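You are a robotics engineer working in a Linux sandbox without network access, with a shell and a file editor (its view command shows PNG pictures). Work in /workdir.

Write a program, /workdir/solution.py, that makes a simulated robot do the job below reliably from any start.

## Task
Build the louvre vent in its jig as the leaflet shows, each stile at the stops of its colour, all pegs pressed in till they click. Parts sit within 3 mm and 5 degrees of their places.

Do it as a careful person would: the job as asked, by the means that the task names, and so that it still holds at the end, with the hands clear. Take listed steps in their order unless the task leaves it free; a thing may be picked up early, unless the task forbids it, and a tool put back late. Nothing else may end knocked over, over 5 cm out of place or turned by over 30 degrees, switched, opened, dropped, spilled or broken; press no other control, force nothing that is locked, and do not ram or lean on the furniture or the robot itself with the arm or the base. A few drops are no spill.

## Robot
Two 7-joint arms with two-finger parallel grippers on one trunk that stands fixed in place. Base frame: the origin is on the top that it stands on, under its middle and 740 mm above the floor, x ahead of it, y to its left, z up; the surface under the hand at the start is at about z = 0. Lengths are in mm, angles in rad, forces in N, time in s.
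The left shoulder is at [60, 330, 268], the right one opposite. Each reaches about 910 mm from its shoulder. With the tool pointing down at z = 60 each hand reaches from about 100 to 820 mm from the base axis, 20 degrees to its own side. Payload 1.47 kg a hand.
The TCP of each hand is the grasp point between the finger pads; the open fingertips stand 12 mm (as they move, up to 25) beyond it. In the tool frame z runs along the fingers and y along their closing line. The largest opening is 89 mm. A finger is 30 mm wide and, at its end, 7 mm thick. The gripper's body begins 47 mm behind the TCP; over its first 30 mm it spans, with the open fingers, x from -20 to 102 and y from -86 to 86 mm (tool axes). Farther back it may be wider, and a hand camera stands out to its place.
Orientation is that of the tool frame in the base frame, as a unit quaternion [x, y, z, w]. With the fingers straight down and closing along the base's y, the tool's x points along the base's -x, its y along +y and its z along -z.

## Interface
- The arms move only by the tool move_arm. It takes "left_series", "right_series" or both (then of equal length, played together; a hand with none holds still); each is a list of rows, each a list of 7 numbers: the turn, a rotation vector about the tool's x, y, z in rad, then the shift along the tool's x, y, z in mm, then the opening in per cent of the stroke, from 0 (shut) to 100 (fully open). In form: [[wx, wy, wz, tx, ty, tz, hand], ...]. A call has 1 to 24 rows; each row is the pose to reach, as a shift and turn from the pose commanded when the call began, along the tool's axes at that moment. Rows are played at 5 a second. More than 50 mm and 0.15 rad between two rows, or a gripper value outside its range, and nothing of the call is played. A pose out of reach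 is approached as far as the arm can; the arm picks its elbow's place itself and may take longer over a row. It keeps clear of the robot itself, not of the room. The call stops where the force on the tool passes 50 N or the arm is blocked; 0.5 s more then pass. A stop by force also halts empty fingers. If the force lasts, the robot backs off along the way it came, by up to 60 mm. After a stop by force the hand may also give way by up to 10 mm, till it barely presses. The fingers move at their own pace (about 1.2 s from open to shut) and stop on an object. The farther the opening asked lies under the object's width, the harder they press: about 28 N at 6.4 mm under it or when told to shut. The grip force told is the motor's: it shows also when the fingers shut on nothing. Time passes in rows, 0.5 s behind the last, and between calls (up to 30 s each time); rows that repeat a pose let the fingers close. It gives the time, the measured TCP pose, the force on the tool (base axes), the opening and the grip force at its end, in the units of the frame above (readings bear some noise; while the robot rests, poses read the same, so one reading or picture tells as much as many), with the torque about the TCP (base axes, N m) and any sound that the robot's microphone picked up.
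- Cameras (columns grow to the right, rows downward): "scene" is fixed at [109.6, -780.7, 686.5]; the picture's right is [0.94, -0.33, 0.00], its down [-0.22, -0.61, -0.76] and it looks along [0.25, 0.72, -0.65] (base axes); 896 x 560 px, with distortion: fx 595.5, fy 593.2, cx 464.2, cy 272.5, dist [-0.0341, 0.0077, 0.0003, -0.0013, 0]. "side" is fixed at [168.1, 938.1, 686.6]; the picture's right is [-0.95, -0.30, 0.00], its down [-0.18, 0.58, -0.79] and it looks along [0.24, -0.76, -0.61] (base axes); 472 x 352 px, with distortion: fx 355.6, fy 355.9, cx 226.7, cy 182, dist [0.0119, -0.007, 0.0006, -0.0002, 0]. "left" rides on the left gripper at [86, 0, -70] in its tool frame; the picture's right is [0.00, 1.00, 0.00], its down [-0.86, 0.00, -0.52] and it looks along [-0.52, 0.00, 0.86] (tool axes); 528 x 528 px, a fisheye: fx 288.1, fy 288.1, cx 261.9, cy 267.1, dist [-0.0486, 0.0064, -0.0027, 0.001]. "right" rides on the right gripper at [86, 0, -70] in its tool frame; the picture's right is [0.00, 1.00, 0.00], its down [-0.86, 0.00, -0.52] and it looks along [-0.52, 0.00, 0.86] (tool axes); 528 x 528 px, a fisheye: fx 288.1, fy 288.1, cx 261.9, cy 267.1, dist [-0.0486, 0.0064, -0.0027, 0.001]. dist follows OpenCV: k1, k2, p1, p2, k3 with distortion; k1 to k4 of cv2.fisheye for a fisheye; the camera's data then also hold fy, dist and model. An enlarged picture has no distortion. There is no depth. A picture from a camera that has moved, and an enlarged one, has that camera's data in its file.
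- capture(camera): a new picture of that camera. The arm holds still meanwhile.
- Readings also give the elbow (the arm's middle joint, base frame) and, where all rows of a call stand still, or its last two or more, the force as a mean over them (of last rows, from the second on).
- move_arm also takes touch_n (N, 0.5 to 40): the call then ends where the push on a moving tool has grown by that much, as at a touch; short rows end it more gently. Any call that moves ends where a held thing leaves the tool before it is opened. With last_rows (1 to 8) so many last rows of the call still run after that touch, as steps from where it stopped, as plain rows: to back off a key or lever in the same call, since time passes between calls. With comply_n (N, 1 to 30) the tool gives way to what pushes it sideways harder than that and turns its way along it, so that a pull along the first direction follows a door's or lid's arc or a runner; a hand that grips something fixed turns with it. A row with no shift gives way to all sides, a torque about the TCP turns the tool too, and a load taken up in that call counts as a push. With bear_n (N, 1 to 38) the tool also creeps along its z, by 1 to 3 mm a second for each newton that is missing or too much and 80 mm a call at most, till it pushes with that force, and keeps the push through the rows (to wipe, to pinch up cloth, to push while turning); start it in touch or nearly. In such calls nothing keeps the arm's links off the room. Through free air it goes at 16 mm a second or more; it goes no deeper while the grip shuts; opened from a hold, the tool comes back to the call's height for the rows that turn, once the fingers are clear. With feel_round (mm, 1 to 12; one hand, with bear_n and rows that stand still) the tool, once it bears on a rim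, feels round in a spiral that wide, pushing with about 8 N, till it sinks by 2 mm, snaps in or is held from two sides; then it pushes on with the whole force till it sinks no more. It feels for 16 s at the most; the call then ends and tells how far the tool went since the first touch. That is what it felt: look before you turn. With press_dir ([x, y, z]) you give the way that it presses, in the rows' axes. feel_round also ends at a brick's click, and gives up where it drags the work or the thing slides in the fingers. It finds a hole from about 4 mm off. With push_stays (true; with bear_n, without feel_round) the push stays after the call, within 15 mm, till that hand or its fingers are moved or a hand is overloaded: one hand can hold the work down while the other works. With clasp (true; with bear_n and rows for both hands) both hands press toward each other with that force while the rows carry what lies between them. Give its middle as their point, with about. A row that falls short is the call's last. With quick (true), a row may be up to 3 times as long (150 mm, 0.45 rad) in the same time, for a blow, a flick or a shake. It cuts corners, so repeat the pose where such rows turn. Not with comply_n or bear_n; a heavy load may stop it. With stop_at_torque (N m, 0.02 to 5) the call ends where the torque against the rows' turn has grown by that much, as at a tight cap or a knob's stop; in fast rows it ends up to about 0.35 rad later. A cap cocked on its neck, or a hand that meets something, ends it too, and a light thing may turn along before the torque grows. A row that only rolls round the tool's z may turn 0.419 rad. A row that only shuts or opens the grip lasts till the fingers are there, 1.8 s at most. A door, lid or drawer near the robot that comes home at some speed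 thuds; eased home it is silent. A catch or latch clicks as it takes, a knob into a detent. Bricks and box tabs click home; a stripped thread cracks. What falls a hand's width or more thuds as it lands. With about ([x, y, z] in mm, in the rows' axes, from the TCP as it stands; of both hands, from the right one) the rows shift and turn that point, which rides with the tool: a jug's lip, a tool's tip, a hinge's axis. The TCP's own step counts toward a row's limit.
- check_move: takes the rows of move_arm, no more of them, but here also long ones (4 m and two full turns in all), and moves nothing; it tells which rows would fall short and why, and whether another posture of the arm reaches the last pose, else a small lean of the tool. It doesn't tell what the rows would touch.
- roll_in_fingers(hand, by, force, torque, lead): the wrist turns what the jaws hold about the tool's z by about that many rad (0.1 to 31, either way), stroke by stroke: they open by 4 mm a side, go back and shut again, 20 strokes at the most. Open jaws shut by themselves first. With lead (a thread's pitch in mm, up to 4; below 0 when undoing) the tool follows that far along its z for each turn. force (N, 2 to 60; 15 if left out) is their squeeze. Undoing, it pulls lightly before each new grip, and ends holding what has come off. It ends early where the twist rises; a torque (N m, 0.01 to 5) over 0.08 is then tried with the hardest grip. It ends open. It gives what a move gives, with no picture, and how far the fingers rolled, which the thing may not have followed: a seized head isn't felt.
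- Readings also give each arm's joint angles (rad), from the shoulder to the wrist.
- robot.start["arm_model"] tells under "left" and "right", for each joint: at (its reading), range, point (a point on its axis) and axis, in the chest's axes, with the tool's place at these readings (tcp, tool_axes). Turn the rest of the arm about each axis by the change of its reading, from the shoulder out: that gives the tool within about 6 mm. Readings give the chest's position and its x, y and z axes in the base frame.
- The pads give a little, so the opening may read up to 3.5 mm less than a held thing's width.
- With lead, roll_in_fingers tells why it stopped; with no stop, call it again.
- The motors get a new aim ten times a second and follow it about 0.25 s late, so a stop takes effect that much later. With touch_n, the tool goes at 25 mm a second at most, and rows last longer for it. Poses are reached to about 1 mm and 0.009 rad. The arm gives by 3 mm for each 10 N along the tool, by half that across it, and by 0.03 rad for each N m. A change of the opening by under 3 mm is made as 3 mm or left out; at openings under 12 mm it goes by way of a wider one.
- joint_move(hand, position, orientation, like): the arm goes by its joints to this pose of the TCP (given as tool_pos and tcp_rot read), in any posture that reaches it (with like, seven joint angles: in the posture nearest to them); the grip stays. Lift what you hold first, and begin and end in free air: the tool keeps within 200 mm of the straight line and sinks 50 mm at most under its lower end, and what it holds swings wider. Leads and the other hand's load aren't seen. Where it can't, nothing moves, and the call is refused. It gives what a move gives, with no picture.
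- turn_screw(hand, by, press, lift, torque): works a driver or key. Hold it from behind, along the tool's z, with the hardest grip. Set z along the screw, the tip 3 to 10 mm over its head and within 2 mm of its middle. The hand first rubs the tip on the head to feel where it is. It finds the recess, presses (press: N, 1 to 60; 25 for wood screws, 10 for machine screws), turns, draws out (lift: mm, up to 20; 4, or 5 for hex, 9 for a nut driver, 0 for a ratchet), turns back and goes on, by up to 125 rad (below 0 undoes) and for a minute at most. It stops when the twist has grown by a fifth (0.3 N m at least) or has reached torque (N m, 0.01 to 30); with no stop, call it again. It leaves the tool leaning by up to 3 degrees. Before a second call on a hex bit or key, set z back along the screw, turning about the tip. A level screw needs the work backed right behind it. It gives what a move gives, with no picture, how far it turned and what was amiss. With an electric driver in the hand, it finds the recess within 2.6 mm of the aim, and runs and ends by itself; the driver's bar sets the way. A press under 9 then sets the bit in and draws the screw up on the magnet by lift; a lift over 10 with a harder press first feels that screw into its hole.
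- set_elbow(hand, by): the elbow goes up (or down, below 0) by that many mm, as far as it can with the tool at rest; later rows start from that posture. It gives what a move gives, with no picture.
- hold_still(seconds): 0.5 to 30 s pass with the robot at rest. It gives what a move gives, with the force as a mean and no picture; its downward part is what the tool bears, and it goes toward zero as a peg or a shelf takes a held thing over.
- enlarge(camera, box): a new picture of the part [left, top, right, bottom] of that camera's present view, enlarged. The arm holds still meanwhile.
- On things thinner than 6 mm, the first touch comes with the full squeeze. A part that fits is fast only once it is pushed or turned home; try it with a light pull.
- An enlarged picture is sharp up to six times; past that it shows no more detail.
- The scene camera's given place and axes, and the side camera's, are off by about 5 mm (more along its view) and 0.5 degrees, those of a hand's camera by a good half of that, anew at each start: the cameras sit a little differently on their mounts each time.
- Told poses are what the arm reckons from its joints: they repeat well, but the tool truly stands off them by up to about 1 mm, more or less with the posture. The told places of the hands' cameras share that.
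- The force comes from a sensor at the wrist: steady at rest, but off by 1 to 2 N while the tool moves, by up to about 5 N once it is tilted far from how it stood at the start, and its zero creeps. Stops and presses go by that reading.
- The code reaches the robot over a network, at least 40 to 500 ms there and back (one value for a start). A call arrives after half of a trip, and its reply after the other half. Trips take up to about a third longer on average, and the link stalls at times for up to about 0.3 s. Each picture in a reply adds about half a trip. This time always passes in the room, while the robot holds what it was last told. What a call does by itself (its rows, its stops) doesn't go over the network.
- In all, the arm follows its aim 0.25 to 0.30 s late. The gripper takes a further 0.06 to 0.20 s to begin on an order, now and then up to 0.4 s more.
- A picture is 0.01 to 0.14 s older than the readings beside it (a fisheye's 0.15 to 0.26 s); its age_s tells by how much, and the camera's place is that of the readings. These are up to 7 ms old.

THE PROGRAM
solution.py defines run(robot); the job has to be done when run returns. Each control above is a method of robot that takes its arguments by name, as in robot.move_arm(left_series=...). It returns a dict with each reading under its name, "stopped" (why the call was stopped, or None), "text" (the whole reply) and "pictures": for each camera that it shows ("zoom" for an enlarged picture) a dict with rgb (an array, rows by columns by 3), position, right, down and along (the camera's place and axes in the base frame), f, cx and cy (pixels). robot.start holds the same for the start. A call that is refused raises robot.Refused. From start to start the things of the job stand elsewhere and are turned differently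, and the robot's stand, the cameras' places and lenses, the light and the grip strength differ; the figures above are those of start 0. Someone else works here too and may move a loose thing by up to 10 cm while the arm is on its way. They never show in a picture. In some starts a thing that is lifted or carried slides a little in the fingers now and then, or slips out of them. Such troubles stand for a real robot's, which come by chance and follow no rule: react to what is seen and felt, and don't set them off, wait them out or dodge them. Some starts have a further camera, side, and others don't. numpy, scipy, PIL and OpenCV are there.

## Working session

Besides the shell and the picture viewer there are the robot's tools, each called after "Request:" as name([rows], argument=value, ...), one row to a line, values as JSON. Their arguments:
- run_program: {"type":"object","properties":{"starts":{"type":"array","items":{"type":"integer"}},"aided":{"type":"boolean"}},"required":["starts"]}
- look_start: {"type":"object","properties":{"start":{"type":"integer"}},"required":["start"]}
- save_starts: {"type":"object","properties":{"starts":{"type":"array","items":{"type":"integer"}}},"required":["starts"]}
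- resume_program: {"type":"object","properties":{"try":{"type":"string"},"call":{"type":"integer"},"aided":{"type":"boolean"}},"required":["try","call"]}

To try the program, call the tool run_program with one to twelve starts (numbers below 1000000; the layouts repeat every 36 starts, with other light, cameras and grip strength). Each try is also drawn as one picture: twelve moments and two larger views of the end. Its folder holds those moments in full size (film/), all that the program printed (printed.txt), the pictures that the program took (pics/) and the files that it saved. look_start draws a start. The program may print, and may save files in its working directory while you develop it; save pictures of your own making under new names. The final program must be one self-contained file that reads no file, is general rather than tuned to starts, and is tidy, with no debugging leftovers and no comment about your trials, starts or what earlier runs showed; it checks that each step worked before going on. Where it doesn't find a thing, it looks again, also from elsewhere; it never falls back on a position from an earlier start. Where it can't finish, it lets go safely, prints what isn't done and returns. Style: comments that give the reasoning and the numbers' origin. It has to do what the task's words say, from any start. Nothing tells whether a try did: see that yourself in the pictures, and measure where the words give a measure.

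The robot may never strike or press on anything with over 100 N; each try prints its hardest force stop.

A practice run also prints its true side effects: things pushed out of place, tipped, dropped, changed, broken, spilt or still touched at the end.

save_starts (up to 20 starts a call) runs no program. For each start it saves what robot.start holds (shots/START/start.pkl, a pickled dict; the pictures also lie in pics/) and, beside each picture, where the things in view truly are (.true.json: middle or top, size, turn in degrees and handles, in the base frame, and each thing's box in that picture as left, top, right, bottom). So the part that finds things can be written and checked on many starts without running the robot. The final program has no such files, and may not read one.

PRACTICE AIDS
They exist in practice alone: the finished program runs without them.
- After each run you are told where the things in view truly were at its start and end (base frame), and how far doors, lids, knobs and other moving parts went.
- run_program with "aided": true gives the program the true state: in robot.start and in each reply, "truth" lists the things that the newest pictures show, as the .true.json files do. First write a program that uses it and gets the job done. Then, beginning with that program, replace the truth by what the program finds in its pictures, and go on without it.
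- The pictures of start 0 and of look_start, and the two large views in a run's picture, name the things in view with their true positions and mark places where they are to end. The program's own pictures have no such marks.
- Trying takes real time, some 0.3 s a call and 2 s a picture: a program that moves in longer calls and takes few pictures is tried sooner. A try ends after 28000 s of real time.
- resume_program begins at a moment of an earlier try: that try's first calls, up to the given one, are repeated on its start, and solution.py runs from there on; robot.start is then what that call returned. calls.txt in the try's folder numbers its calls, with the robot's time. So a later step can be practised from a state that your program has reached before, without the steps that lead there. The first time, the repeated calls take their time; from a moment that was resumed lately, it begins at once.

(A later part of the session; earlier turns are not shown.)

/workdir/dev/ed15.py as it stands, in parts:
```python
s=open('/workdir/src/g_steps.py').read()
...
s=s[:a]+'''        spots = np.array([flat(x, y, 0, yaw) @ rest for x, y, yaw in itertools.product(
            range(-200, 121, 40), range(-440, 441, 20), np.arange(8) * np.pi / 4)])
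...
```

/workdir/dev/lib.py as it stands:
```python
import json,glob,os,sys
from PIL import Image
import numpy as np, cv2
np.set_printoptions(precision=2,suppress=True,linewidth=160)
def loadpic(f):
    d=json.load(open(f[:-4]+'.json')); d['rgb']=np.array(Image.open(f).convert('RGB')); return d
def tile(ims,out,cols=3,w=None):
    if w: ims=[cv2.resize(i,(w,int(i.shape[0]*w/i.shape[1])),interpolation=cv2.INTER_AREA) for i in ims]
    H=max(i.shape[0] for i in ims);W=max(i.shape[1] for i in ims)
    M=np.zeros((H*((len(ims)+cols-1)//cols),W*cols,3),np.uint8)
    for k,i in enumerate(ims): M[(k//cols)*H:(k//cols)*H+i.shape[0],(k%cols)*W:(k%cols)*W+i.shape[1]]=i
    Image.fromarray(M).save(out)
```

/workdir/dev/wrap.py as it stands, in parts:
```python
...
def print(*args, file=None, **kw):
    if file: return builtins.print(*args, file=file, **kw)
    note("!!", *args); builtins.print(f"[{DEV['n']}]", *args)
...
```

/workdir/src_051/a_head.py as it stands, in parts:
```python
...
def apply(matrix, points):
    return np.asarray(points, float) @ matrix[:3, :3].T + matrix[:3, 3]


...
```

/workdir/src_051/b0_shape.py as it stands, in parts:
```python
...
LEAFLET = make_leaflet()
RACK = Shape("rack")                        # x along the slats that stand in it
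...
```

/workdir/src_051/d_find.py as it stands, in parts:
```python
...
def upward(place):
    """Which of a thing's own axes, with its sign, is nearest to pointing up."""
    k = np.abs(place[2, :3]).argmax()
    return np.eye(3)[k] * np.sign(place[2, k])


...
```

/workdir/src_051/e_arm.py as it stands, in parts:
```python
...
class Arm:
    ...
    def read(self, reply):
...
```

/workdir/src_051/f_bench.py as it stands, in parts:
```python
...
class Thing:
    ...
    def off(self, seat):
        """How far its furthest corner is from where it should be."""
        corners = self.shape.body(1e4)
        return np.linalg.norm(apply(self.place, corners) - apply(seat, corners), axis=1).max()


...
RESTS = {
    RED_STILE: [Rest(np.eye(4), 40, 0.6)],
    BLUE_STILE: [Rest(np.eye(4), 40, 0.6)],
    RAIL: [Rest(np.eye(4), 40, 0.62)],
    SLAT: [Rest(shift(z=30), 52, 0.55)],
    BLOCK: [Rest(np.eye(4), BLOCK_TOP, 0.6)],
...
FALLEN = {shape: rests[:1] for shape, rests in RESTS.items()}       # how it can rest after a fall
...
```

```bash
cd /workdir && sed -n 1,450p src/g_steps.py
```

```text
# ---------------------------------------------------------------------------------------------
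# Grips: the tool's pose in a thing's frame. The fingers always close along the thing's y.
# ---------------------------------------------------------------------------------------------

# With sink, the hand feels that much further down, for what the peg lies on.
Grip = namedtuple("Grip", "tool width opening cost sink", defaults=[0])
SLAT_ASIDE = 50.0       # a slat's end is as pale as lit wood, so it is looked at this far out, over the bench
SHALLOW = 37.5          # a slat held by its width is let go this short, or a finger would meet the next slat


def fingers_at(point, yaw, lean, width):
    """The tool that closes square to yaw, leans toward yaw, and has its fingertips' lowest edge
    level with the point. Both ways round: with the camera behind and in front."""
    ends = shift(*point) @ turn(EZ, yaw) @ shift(z=15 * abs(np.sin(lean))) @ turn(EY, lean)
    return [ends @ flip @ DOWN @ shift(z=-fingertip(width)) for flip in (np.eye(4), HALF_TURN)]


def bar_grips(shape, face, depths=(1,)):
    """Onto one face of a long part and across it: by its middle, or off it and leaning where room
    is short. depths are shares of the depth that the fingertips should have below that face."""
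    top = pose(shape.middle, np.array([EX, np.cross(face, EX), face]).T)
    _, width, height = np.ptp(apply(inv(top), shape.body(1e4)), axis=0)
    # That depth, the play round the part when the fingers open, and how far from its middle it can be held.
    depth, play, furthest = {RED_STILE: (22, 14, 60), BLUE_STILE: (22, 14, 60), RAIL: (13, 14, 45),
                             BEAD: (10.2, 14, 75), SLAT: (20, 8.5, 40)}[shape]
    if face[2] < 0.5:       # so little that the lower finger clears the bench when the part is tipped
        depth, play, furthest = (6.4, 12, 66) if shape is SLAT and face[1] else (9, 14, furthest)
    back = 12 * (width < 10)        # so that the camera looks along a slat's top edge, not at its end face
    grips = []
    for along, lean, spare, share in itertools.product(
            np.linspace(-furthest, furthest, 5), (0, -0.25, 0.25), (play, 5), depths):
        cost = abs(along) / 30 + abs(lean) * 8 + 3 * (spare < play) + 6 * (1 - share)
        grips += [Grip(top @ tool @ shift(-back), width, width + spare, cost)
                  for tool in fingers_at((along, 0, height / 2 - share * depth), 0, lean, width)]
    return grips


def standing_grips(peg):
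    """From above, by the top of a peg that stands in a hole."""
    level = peg.shape.length - 11
    return [Grip(tool, peg.shape.width, peg.shape.width + 10, abs(lean) * 8)
            for yaw, lean in itertools.product(np.arange(6) * np.pi / 6, (0, -0.25, 0.25))
            for tool in fingers_at((0, 0, level), yaw, lean, peg.shape.width)]


def free_length(grip, gap):
    """How deep a held peg can go into its hole before a finger lands beside it."""
    return apply(grip, finger_corners(gap))[:, 2].min()


def lying_grips(peg):
    """Across a lying peg and leaning toward its top, so that a leaning hand can stand it up.
    The fingertips' edge crosses its axis 10 mm from its top; the rest is free to go in."""
    point, axis = apply(peg.place, (peg.shape.length - 10) * EZ), peg.place[:3, 2]
    yaw, level, width = np.arctan2(axis[1], axis[0]), peg.shape.lowest(peg.place) + 1.5, peg.shape.width
    grips = []
    for lean, spare in itertools.product((0.97, 0.85, 0.72, 0.6), (10, 5)):
        # The fingertips' lowest corner is at level, and the crossing that far up along their edge.
        up = min((point[2] - level) / np.sin(lean), 30)
        middle = flat(*point[:2], level, yaw) @ shift((up - 15) * np.cos(lean))
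        tool = inv(peg.place) @ fingers_at(middle[:3, 3], yaw, lean, width)[0]
        short = max(0, PEG_DEPTH[peg.shape] - 9 - free_length(tool, width))     # of the hole's tight part
        grips.append(Grip(tool, width, width + spare, abs(0.85 - lean) * 4 + (spare < 10) + short))
    return grips


def fitting_grips(thing):
    """The grips with which a part can go into its seat."""
    if isinstance(thing.shape, Peg):
        return standing_grips(thing) if thing.standing else lying_grips(thing)
    for face in thing.faces[:1]:
        if thing.shape is SLAT:     # held by its edge, its end toward the camera has to stay in the picture
            return [grip._replace(cost=grip.cost + 4 * (face[2] and abs(apply(grip.tool, CAMERA_AT)[0]) > 80))
                    for grip in bar_grips(SLAT, face) if face[1] or inv(grip.tool)[0, 3] < 35]
        if face[2] > 0:
            return bar_grips(thing.shape, face)
    return []


def rescue_grips(thing):
    """Grips that only move a lying peg. It may touch a wall; then the very edges of the pads
    have to do: across its thick end, across its shaft alone, or on its two ends. Under
    something tall the hand leans, or it rolls round the peg until one finger is at the bench."""
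    peg, level = thing.shape, thing.shape.lowest(thing.place) + 1.2
    bearing, heights = np.arctan2(*thing.place[1::-1, 2]), np.linspace(0, peg.length, 40)
    holds = [(peg.length - 7 + along, 0, 0, peg.width, abs(along) / 8) for along in (0, -12, 12)]
    holds += [(along, 0, 0, 2 * peg.profile[1, 1], 2) for along in (16, 8, 0, -5)]
    holds += [(peg.length / 2, aside, np.pi / 2, peg.length, 4 + abs(aside) / 8) for aside in (0, -9, 9, -13, 13)]
    slants = [(0, 0), (-0.3, 0), (0.3, 0), (-0.55, 0), (0.55, 0), (0, -0.3), (0, 0.3)]
    grips = []
    for (along, aside, across, width, cost), (lean, roll), (askew, spare, extra) in itertools.product(
            holds, slants, ((0, 10, 0), (0, 5, 1), (0.45, 11, 3), (-0.45, 11, 3))):
        if across and (askew or roll or lean and peg is BUTTON_PEG):
            continue        # pads that come askew turn a peg by its sides, but squeeze it out by its ends
        point = flat(*apply(thing.place, along * EZ), bearing + across + askew) @ shift(aside) @ turn(EX, roll)
        tools = [point @ tool for tool in fingers_at((0, 0, 0), 0, lean, width)]
        drop = (apply(tools[0], finger_corners(width + spare * bool(roll)))[:, 2].min() - level) / np.cos(roll)
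        tools = [inv(thing.place) @ pose(-drop * point[:3, 2]) @ tool for tool in tools]
        sides = np.outer(np.interp(heights, *peg.profile.T), unit(np.cross(EZ, tools[0][:3, 2])))
        x, y, z = apply(inv(tools[0]), np.vstack([np.outer(heights, EZ) + a * sides for a in (-1, 1)])).T
        between = y[(np.abs(x) < 14) & (z < fingertip(width) - 1)]      # of its outline, as the hand comes to it
        if (len(between) > 7 and width - 1.5 < np.ptp(between) < width + spare - 2
                and distances(apply(inv(tools[0]), peg.skin), hand_boxes(width + spare)).min() > 1):
            grips += [Grip(tool, width, width + spare, cost + extra + 4 * abs(lean) + 8 * abs(roll), 2)
                      for tool in tools]
    return grips


def bearing_grips(thing, way):
    """The shut fingertips on top of a thing, to draw it this way. They bear with their lowest edge,
    since a slanting face would push it off. On a button they rather take the shaft: its head may tumble."""
    shape, axis = thing.shape, thing.place[:3, :3] @ thing.shape.axis
    spots, turns, rolls = [(along, thing.top - thing.middle[2], k) for k, along in enumerate((0, -35, 35))], (0,), (0,)
    if isinstance(shape, Peg):
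        spots = [(along, np.interp(shape.length / 2 + along, *shape.profile.T), cost)
                 for along, cost in ((0, 0), (10, 3))]
        turns = (0, np.pi / 2)
        if abs(unit(way) @ axis) < 0.5:     # only to roll a peg may they bear on its flank
            rolls = (0, -0.3, 0.3, -0.55, 0.55)
    grips = []
    for (along, top, cost), across, roll, lean, flip in itertools.product(
            spots, turns, rolls, (0, -0.25, 0.25, -0.5, 0.5), (np.eye(4), HALF_TURN)):
        edge = flat(*thing.middle + along * axis, np.arctan2(axis[1], axis[0])) @ turn(EX, roll) @ shift(z=top)
        ends = edge @ turn(EY, lean) @ shift(-np.copysign(7 if across else 15, lean))
        tool = ends @ turn(EZ, across) @ flip @ DOWN @ shift(z=-fingertip(0))
        if (apply(tool, finger_corners(0))[:, 2].min() > shape.lowest(thing.place) + 2.5
                and distances(apply(inv(tool) @ thing.place, shape.skin), hand_boxes(1)).min() > -1):
            grips.append(Grip(inv(thing.place) @ tool, 0, 0, cost + 6 * abs(lean) + 8 * abs(roll)))
    return grips


def plainest(grips):
    return [grip for grip in grips if grip.cost == min(other.cost for other in grips)]


def face_of(tool):
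    """The face of a long part that a grip comes onto."""
    k = 1 + np.abs(tool[1:3, 2]).argmax()
    return -np.eye(3)[k] * np.sign(tool[k, 2])


def pressing_grips(peg):
    """The shut fingertips on a peg's top."""
    return [Grip(tool @ shift(z=15 * abs(np.tan(lean))), 0, 0, abs(lean) * 16)
            for yaw, lean in itertools.product(np.arange(6) * np.pi / 6, (0, -0.2, 0.2, -0.28, 0.28))
            for tool in fingers_at((0, 0, peg.shape.length), yaw, lean, 0)]


def squared(measured, planned):
    """The grip once the pads have shut: they centre a thing and turn it parallel to themselves."""
    closing = planned[:3, 1]
    position = measured[:3, 3] + closing * (closing @ (planned[:3, 3] - measured[:3, 3]))
    return pose(position) @ turn(np.cross(measured[:3, 1], closing)) @ pose(rotation=measured[:3, :3])


def turns_of(shape, seat):
    """All the poses in which a part fills its seat."""
    count = 12 if isinstance(shape, Peg) else 2 if shape.symmetric else 1
    poses = [seat @ turn(EZ, 2 * np.pi * k / count) for k in range(count)]
    return poses + [place @ turn(EY, np.pi) for place in poses if shape is SLAT]


def swung(place, step):
    """A bead's pose, and the same swung about either of its holes."""
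    return [place] + [place @ shift(x) @ turn(EZ, k * step) @ shift(-x)
                      for k in (1, -1, 2, -2) for x in (-BUTTON_Y, BUTTON_Y)]


def tipped(shape, place, face):
    """The pose in which to let go of a thing that is held by this face, so that it comes to rest at place.

    If that face has to end at the side, the thing is stood on its far lower edge, just past its
    balance, and topples.
    """
    face = place[:3, :3] @ face
    if isinstance(shape, Peg) or face[2] > 0.5:
        return place
    corners = apply(place, shape.body(1e4))
    pivot = corners[np.argmin(corners @ (face + EZ))]
    lever = apply(place, shape.middle) - pivot
    angle = min(np.arctan2(lever @ face, lever[2]) - 0.15, 0.8)
    return pose(pivot) @ turn(np.cross(face, EZ), angle) @ pose(-pivot) @ place


class Job(Bench):
    def __init__(self, robot):
        super().__init__(robot)
        self.lost = []              # things that went missing, each with the poses it may be in
        self.seat = np.eye(4)       # where the part of the present step is to go
        self.choice = None          # the arm and the grip that were last planned,
        self.failed = Counter()     # and how often each such choice has failed in the present step
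        self.dead_ends = []         # places from which no hand could bring the present part to its seat

    # ----- Taking

    def awkward(self, arm, tool, gap, thing):
        strain = arm.strain(tool)
        room = self.room(tool, gap, thing) if strain < np.inf else 0
        return strain + max(0, 5 - room) if room > 0.5 else np.inf

    def seat_for(self, arm, thing, grip, width, seats):
        """Of the seats, the one that this arm serves best with this grip; None if there is none.
        Where they are not mere turns of one seat, they come in the order of their merit."""
        costs = [self.awkward(arm, seat @ grip, width + 6, thing) + k / (100 if apart(seat, seats[0]) < 1 else 8)
                 for k, seat in enumerate(seats)]
        for k in np.argsort(costs)[:3]:
            tool = seats[k] @ grip
            hover = shift(z=15) @ tool @ shift(SLAT_ASIDE * (thing.shape is SLAT), 0, -70)
            if costs[k] < np.inf and arm.reaches([hover, shift(z=-6) @ tool]):
                return seats[k]
        return None

    def plan(self, thing, grips, seats, relay=False):
        """An arm, a grip with which it can take the thing, and one of the seats that it can
        then bring it to. None if there are none."""
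        arms = self.both if relay else self.arms
        for arm in arms:
            if arm.wound:       # or it would seem to reach less than it can
                self.freshen(arm)
        options = []
        for arm, (k, grip) in itertools.product(arms, enumerate(grips)):
            failures = 3 * self.failed[arm, k] + sum(n for (other, _), n in self.failed.items() if other is arm)
            cost = grip.cost + failures + (arm is not self.active) + 2 * (arm not in self.arms)
            bound = cost + arm.strain(thing.place @ grip.tool) + min(arm.strain(seat @ grip.tool) for seat in seats)
            options.append((bound, len(options), cost, arm, k))
        # Room is slow to reckon, so it is added only for options that could still be the best.
        checked = []
        for bound, order, cost, arm, k in sorted(options) + [(np.inf, 0, 0, None, 0)]:
            while checked and min(checked)[0] <= bound:
                checked.sort()
                self.choice = best_arm, best = checked.pop(0)[2:]
                self.use(best_arm)
                tool = thing.place @ grips[best].tool
                if best_arm.reaches([tool @ shift(z=-70), tool]):
                    seat = self.seat_for(best_arm, thing, grips[best].tool, grips[best].width, seats)
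                    if seat is not None:
                        return best_arm, grips[best], seat
            if bound == np.inf:
                return None
            cost += self.awkward(arm, thing.place @ grips[k].tool, grips[k].opening, thing)
            if cost < np.inf:
                cost += min(self.awkward(arm, seat @ grips[k].tool, grips[k].width + 6, thing) for seat in seats)
            if cost < np.inf:
                checked.append((cost, order, arm, k))

    def lose(self, thing, *hints):
        """Forget where a thing is. It will be looked for before the next part is taken."""
        rises = (-14, -4) if isinstance(thing.shape, Peg) else range(0, 41, 8) if thing.shape is SLAT else (0, 8)
        self.things.remove(thing)
        self.lost.append((thing, [*hints, *(self.seat @ shift(z=rise) for rise in rises)]))

    def find_lost(self):
        while self.lost:
            self.find_again(*self.lost.pop())

    def approach(self, thing, arm, grip):
        """Go to 70 mm before a thing, and measure it from there."""
        note("take", to_six(grip.tool), grip[1:])
        self.travel(arm, thing.place @ grip.tool @ shift(z=-70), grip.opening)
        if not self.confirm(arm, thing, 1.5 if thing.shape is BUTTON_PEG else 4.0, widely=True):
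            self.lose(thing)
            raise Gone(f"the {thing.shape.name} is not where it was seen")

    def grasp(self, thing, arm, grip):
        """Feel the way down round a thing, look again and grip."""
        self.approach(thing, arm, grip)
        name, tool = thing.shape.name, thing.place @ grip.tool
        arm.move(tool @ shift(z=-45), *[tool @ shift(z=grip.sink)] * 2, touch_n=4 if grip.sink else 6)
        if apart(arm.tool, tool) > 2.5 + grip.sink / 2 or not self.confirm(arm, thing, 1.0, least=0.3):
            arm.move(tool @ shift(z=-70))
            self.lose(thing, thing.place)
            raise Trouble(f"the {name} did not come between the fingers")
        arm.set_gap(0)
        if not grip.width - 4.5 < arm.gap < grip.width + 2:
            arm.set_gap(grip.opening)
            arm.move(tool @ shift(z=-70))
            self.lose(thing, thing.place)
            raise Trouble(f"the {name} was not gripped")
        arm.load, arm.width, arm.taken_from, thing.views = thing, arm.gap, thing.place, []
        arm.grip = squared(inv(thing.place) @ arm.tool, grip.tool)

    def take(self, thing, arm, grip):
        self.grasp(thing, arm, grip)
        in_slot = thing.shape is SLAT and grip.width < 10
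        arm.move(pose((50 * thing.place[:3, 2]) if in_slot else 35 * EZ) @ arm.aimed, stride=12)

    def fetch(self, shape, seat):
        """Take a loose part. Returns the arm, and the seat turned as suits that arm."""
        self.seat = seat
        self.find_lost()
        if isinstance(shape, Peg) and not self.all(shape, False):
            self.search_block()
        for height in (300, 220):
            if all(thing.views for thing in self.all(shape, False)):        # none, or only fallen ones
                self.survey([shape], (0, 0), height, 16)
        loose = sorted(self.all(shape, False), key=lambda thing: (not thing.views, apart(thing.place, seat)))
        if not loose:
            raise Stuck(f"no {shape.name} was found")
        for thing in loose:
            if shape is SLAT and thing.place[2, 2] < 0:     # it is the same upside down
                thing.place = thing.place @ turn(EY, np.pi)
            for moved in (False, True):
                shallow = shape is SLAT and not any(face[2] for face in thing.faces[:1])
                choice = self.plan(thing, fitting_grips(thing), turns_of(shape, seat @ shift(z=SHALLOW * shallow)))
                if choice:
                    self.take(thing, *choice[:2])
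                    return choice[0], choice[2]
                self.dead_ends.append(thing.middle)
                if moved or not self.move_clear(thing):
                    break
        for thing in loose:
            self.drag_clear(thing)
        raise Trouble(f"no hand can bring the {shape.name} to its place")

    # ----- Laying things aside

    def free_places(self, thing, taken, face):
        """Places on the bare bench where the thing can lie, and from which it can go to its seat,
        the best first. A peg stays as it lay; a long part turns by a quarter at most."""
        shape, rest = thing.shape, np.eye(4)
        if isinstance(shape, Peg):
            propped = abs(taken[2, 2]) > 0.25       # more than a button peg slants on the bare bench
            rest = turn(np.cross(taken[:3, 2], taken[:3, 2] * (1, 1, 0)) * propped) @ pose(rotation=taken[:3, :3])
        elif shape is SLAT or face[2] < 0:
            rest = turn(EX, np.pi / 2 * (face[1] or 1))
        rest = shift(*-apply(rest, shape.middle)[:2], -shape.lowest(rest)) @ rest
        grips = plainest(fitting_grips(Thing(shape, rest)) or bar_grips(shape, upward(rest)))
        holds = grips if isinstance(shape, Peg) else plainest(bar_grips(shape, face))       # to lay it down with
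        others = [one for other in self.things if other is not thing for one in other.solids()]
        others += [(pose(end), np.zeros(3)) for end in self.dead_ends]
        spots = np.array([flat(x, y, 0, yaw) @ rest for x, y, yaw in itertools.product(
            range(-200, 121, 40), range(-440, 441, 20), np.arange(8) * np.pi / 4)])
        outlines = np.array([apply(spot, shape.body(20)) for spot in spots])
        clear = np.minimum(distances(outlines.reshape(-1, 3), others).reshape(len(spots), -1).min(1), 45)
        seats, options, places = turns_of(shape, self.seat), [], []
        seating = [(min(10, *(self.awkward(arm, seat @ grip.tool, grip.width + 6, thing) for seat in seats)), arm, grip)
                   for arm, grip in itertools.product(self.arms, grips)]
        for place, margin in zip(spots[clear > 8], clear[clear > 8]):
            costs = [cost + arm.strain(place @ grip.tool) for cost, arm, grip in seating]
            cost = min(costs) + apart(place, thing.place) / 100 - margin / 10
            options.append((cost, len(options), place, seating[np.argmin(costs)][2]))
        for cost, _, place, grip in sorted(options):
            if (cost < np.inf
                    and sum((place[1, 3] > 0) == (other[1, 3] > 0) for other in places) < 12        # some for each arm
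                    and sum(apart(place, other) < 30 for other in places) < 5
                    and any(self.awkward(arm, tipped(shape, place, face) @ hold.tool, hold.width + 7, thing) < 8
                            for arm, hold in itertools.product(self.both, holds))
                    and self.room(place @ grip.tool, grip.opening, thing) > 8):
                places.append(place)
        return places

    def let_go(self, arm):
        thing = arm.load
        thing.place = arm.tool @ inv(arm.grip)
        arm.load = None
        arm.set_gap(arm.width + 7)
        arm.move(arm.aimed @ shift(z=-25), stride=12)

    def lay_down(self, arm, place, hover=35):
        """Set the load down by touch, so that it comes to rest at place."""
        thing, release = arm.load, tipped(arm.load.shape, place, face_of(arm.grip))
        self.travel(arm, shift(z=hover) @ release @ arm.grip)
        arm.move(shift(z=-2) @ release @ arm.grip, stride=5, touch_n=5)
        self.let_go(arm)
        thing.place = place
        if release is not place:
            self.lose(thing)        # where it toppled to has to be seen

    def move_clear(self, thing):
        """Lay a thing somewhere better, if no hand can grip it as its seat needs. False if that fails too."""
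        shape = thing.shape
        if isinstance(shape, Peg):
            holds = [] if thing.standing else [(EZ, rescue_grips(thing))]
        else:
            holds = [(face, bar_grips(shape, face, (1, 0.65, 0.4))) for face in thing.faces]
        for face, grips in holds:
            places = self.free_places(thing, thing.place, face)
            releases = [tipped(shape, place, face) for place in places]
            choice = places and self.plan(thing, grips, releases, relay=True)
            if choice:
                arm, grip, release = choice
                self.take(thing, arm, grip)
                self.lay_down(arm, next(place for place, other in zip(places, releases) if other is release))
                if thing not in self.things:
                    raise Gone(f"the {shape.name} had to be turned over")
                return True
        return False

    def ways_out(self, thing):
        """Straight ways over the bench that make room for a hand round a thing, the best first.
        A peg only follows along its axis; across it, it soon rolls out from under the fingertips."""
        axis, body = thing.place[:3, :3] @ thing.shape.axis, apply(thing.place, thing.shape.body(8.0))
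        across = unit(np.cross(axis, EZ))
        reach = np.abs((body - thing.middle) @ across).max() + 4
        fingers = [(thing.middle + a * axis + b * across) * (1, 1, 0) + 3 * EZ
                   for a in (-15, 0, 15) for b in (-reach, reach)]
        wrist = thing.middle + np.outer(range(150, 301, 25), EZ)
        light = [other for other in self.things if not other.fixed or other.shape is RACK]
        solids, fast = self.solids(thing), self.solids(*light)

        def free(way, boxes):
            sunk = [(distances(body + part * way, boxes) < -1.5).sum() for part in np.linspace(0, 1, 12)]
            return max(sunk) <= sunk[0] + 1

        ways = []
        for sixteenths, far in itertools.product(range(16), (18, 28, 45, 70, 100, 140, 180)):
            if isinstance(thing.shape, Peg) and sixteenths % 8 != 4 and (sixteenths % 8 or far > 18):
                continue
            heading = apply(turn(EZ, sixteenths * np.pi / 8), across)
            way = far * heading
            if any(np.linalg.norm(thing.middle + way - end) < 10 for end in self.dead_ends):
                continue
            if free(way, fast) and free(way - 14 * heading, solids):        # it may nudge light things
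                room = min(distances(fingers + way, solids).min(), distances(wrist + way, solids).min() - 45,
                           self.back - 60 - (thing.middle + way)[0], 15)
                ways.append((far / 20 - room, len(ways), way))
        return [way for _, _, way in sorted(ways)]

    def drag_clear(self, thing):
        """Where no grip fits round a thing, the shut fingertips bear on it and draw it into the open."""
        for way in self.ways_out(thing)[:6] if abs(thing.place[2, :3] @ thing.shape.axis) < 0.6 else ():
            choice = self.plan(thing, bearing_grips(thing, way), [pose(way) @ thing.place], relay=True)
            if choice:
                arm, grip, _ = choice
                self.approach(thing, arm, grip)
                tool = thing.place @ grip.tool
                if not arm.move(tool @ shift(z=-20), shift(z=-6) @ tool, stride=8, touch_n=3):
                    arm.move(arm.aimed, pose(way) @ arm.aimed, stride=np.linalg.norm(way) / 20, bear_n=4)
                    thing.place = pose(way) @ thing.place
                note("drag", way, to_six(inv(tool) @ arm.tool), arm.force)
                arm.move(arm.aimed @ shift(z=-50), stride=12)
                self.lose(thing)
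                raise Gone(f"the {thing.shape.name} had to be drawn into the open")

    def unload(self):
        """Get the hands empty after a trouble."""
        for arm in self.both:
            thing = arm.load
            if thing and arm.gap < arm.width - 3:
                thing.place, arm.load = arm.tool @ inv(arm.grip), None
                self.lose(thing, arm.taken_from)
                arm.move(arm.aimed @ shift(z=-40), stride=12)
            elif thing and isinstance(thing.shape, Peg) and arm.taken_from[2, 2] > 0.9:
                self.lay_down(arm, arm.taken_from)      # back into its hole: on the bench it would roll
            elif thing:
                arm.move(shift(z=50) @ arm.aimed)
                places = self.free_places(thing, arm.taken_from, face_of(arm.grip))
                releases = [tipped(thing.shape, place, face_of(arm.grip)) for place in places]
                release = self.seat_for(arm, thing, arm.grip, arm.width, releases)
```

```bash
cd /workdir && cat > /tmp/p.py <<'EOF'
exec(open('/workdir/dev/off.py').read())
for name,tab in (('RESTS',RESTS),('FALLEN',FALLEN)):
  for shape,rests in tab.items():
    for rest in rests:
        place=rest.pose
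        above=apply(place,shape.middle)[2]-rest.top
        print(name,shape.name,rest.top,[(c,round(float(above+(s.mean(0)-shape.middle)@upward(place)),1)) for c,s in shape.patches])
print([(c,round(float(s.mean(0)[2]),1)) for c,s in LEAFLET.patches])
print([(c,round(float(s.mean(0)[2]),1)) for c,s in RACK.patches])
EOF
python3 /tmp/p.py | cut -c1-220
```

```text
RESTS red stile 40 [('red', 0.0), ('brown', -31.0), ('brown', -31.0), ('brown', -40.0), ('dark', 0.0), ('dark', -20.0), ('brown', 0.0), ('dark', 0.0), ('dark', -20.0), ('brown', 0.0)]
RESTS blue stile 40 [('blue', 0.0), ('brown', -31.0), ('brown', -31.0), ('brown', -40.0), ('dark', 0.0), ('dark', -20.0), ('brown', 0.0), ('dark', 0.0), ('dark', -20.0), ('brown', 0.0)]
RESTS rail 40 [('brown', -24.0), ('brown', -24.0), ('brown', -40.0), ('dark', 0.0), ('brown', 0.0), ('dark', 0.0), ('brown', 0.0)]
RESTS slat 52 [('pale', 0.0), ('pale', 0.0), ('pale', 0.0), ('pale', -25.0), ('pale', -25.0)]
RESTS peg block 20.0 [('tan', 0.0)]
RESTS cover bead 12 [('brown', 0.0), ('dark', 0.0), ('brown', 0.0), ('dark', 0.0), ('brown', 0.0)]
RESTS corner peg 5 [('pale', 0.0)]
RESTS button peg 6 [('black', 0.6), ('black', 0.6)]
RESTS button peg 8 [('black', -0.0), ('black', -0.0)]
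FALLEN red stile 40 [('red', 0.0), ('brown', -31.0), ('brown', -31.0), ('brown', -40.0), ('dark', 0.0), ('dark', -20.0), ('brown', 0.0), ('dark', 0.0), ('dark', -20.0), ('brown', 0.0)]
FALLEN red stile 32 [('red', -23.0), ('brown', -32.0), ('brown', 0.0), ('brown', -16.0), ('dark', -16.0), ('dark', -16.0), ('brown', -20.0), ('dark', -16.0), ('dark', -16.0), ('brown', -20.0)]
FALLEN red stile 32 [('red', -9.0), ('brown', 0.0), ('brown', -32.0), ('brown', -16.0), ('dark', -16.0), ('dark', -16.0), ('brown', -12.0), ('dark', -16.0), ('dark', -16.0), ('brown', -12.0)]
FALLEN red stile 40 [('red', -40.0), ('brown', -9.0), ('brown', -9.0), ('brown', 0.0), ('dark', -40.0), ('dark', -20.0), ('brown', -40.0), ('dark', -40.0), ('dark', -20.0), ('brown', -40.0)]
FALLEN blue stile 40 [('blue', 0.0), ('brown', -31.0), ('brown', -31.0), ('brown', -40.0), ('dark', 0.0), ('dark', -20.0), ('brown', 0.0), ('dark', 0.0), ('dark', -20.0), ('brown', 0.0)]
FALLEN blue stile 32 [('blue', -9.0), ('brown', -32.0), ('brown', 0.0), ('brown', -16.0), ('dark', -16.0), ('dark', -16.0), ('brown', -12.0), ('dark', -16.0), ('dark', -16.0), ('brown', -12.0)]
FALLEN blue stile 32 [('blue', -23.0), ('brown', 0.0), ('brown', -32.0), ('brown', -16.0), ('dark', -16.0), ('dark', -16.0), ('brown', -20.0), ('dark', -16.0), ('dark', -16.0), ('brown', -20.0)]
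FALLEN blue stile 40 [('blue', -40.0), ('brown', -9.0), ('brown', -9.0), ('brown', 0.0), ('dark', -40.0), ('dark', -20.0), ('brown', -40.0), ('dark', -40.0), ('dark', -20.0), ('brown', -40.0)]
FALLEN rail 40 [('brown', -24.0), ('brown', -24.0), ('brown', -40.0), ('dark', 0.0), ('brown', 0.0), ('dark', 0.0), ('brown', 0.0)]
FALLEN rail 30 [('brown', -30.0), ('brown', 0.0), ('brown', -15.0), ('dark', -15.0), ('brown', -15.0), ('dark', -15.0), ('brown', -15.0)]
FALLEN rail 40 [('brown', -16.0), ('brown', -16.0), ('brown', 0.0), ('dark', -40.0), ('brown', -40.0), ('dark', -40.0), ('brown', -40.0)]
FALLEN slat 8 [('pale', -4.0), ('pale', -4.0), ('pale', -4.0), ('pale', -8.0), ('pale', 0.0)]
FALLEN slat 40 [('pale', 0.0), ('pale', 0.0), ('pale', 0.0), ('pale', -25.0), ('pale', -25.0)]
FALLEN peg block 20.0 [('tan', 0.0)]
FALLEN cover bead 12 [('brown', 0.0), ('dark', 0.0), ('brown', 0.0), ('dark', 0.0), ('brown', 0.0)]
FALLEN corner peg 5 [('pale', 0.0)]
FALLEN corner peg 54.0 [('pale', -25.5)]
FALLEN button peg 6 [('black', 0.6), ('black', 0.6)]
FALLEN button peg 38.4 [('black', -23.1), ('black', -7.4)]
[('bench', 0.0), ('white', 0.0), ('bench', 0.0), ('white', 0.0), ('white', 0.0), ('bench', 0.0)]
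[]
```

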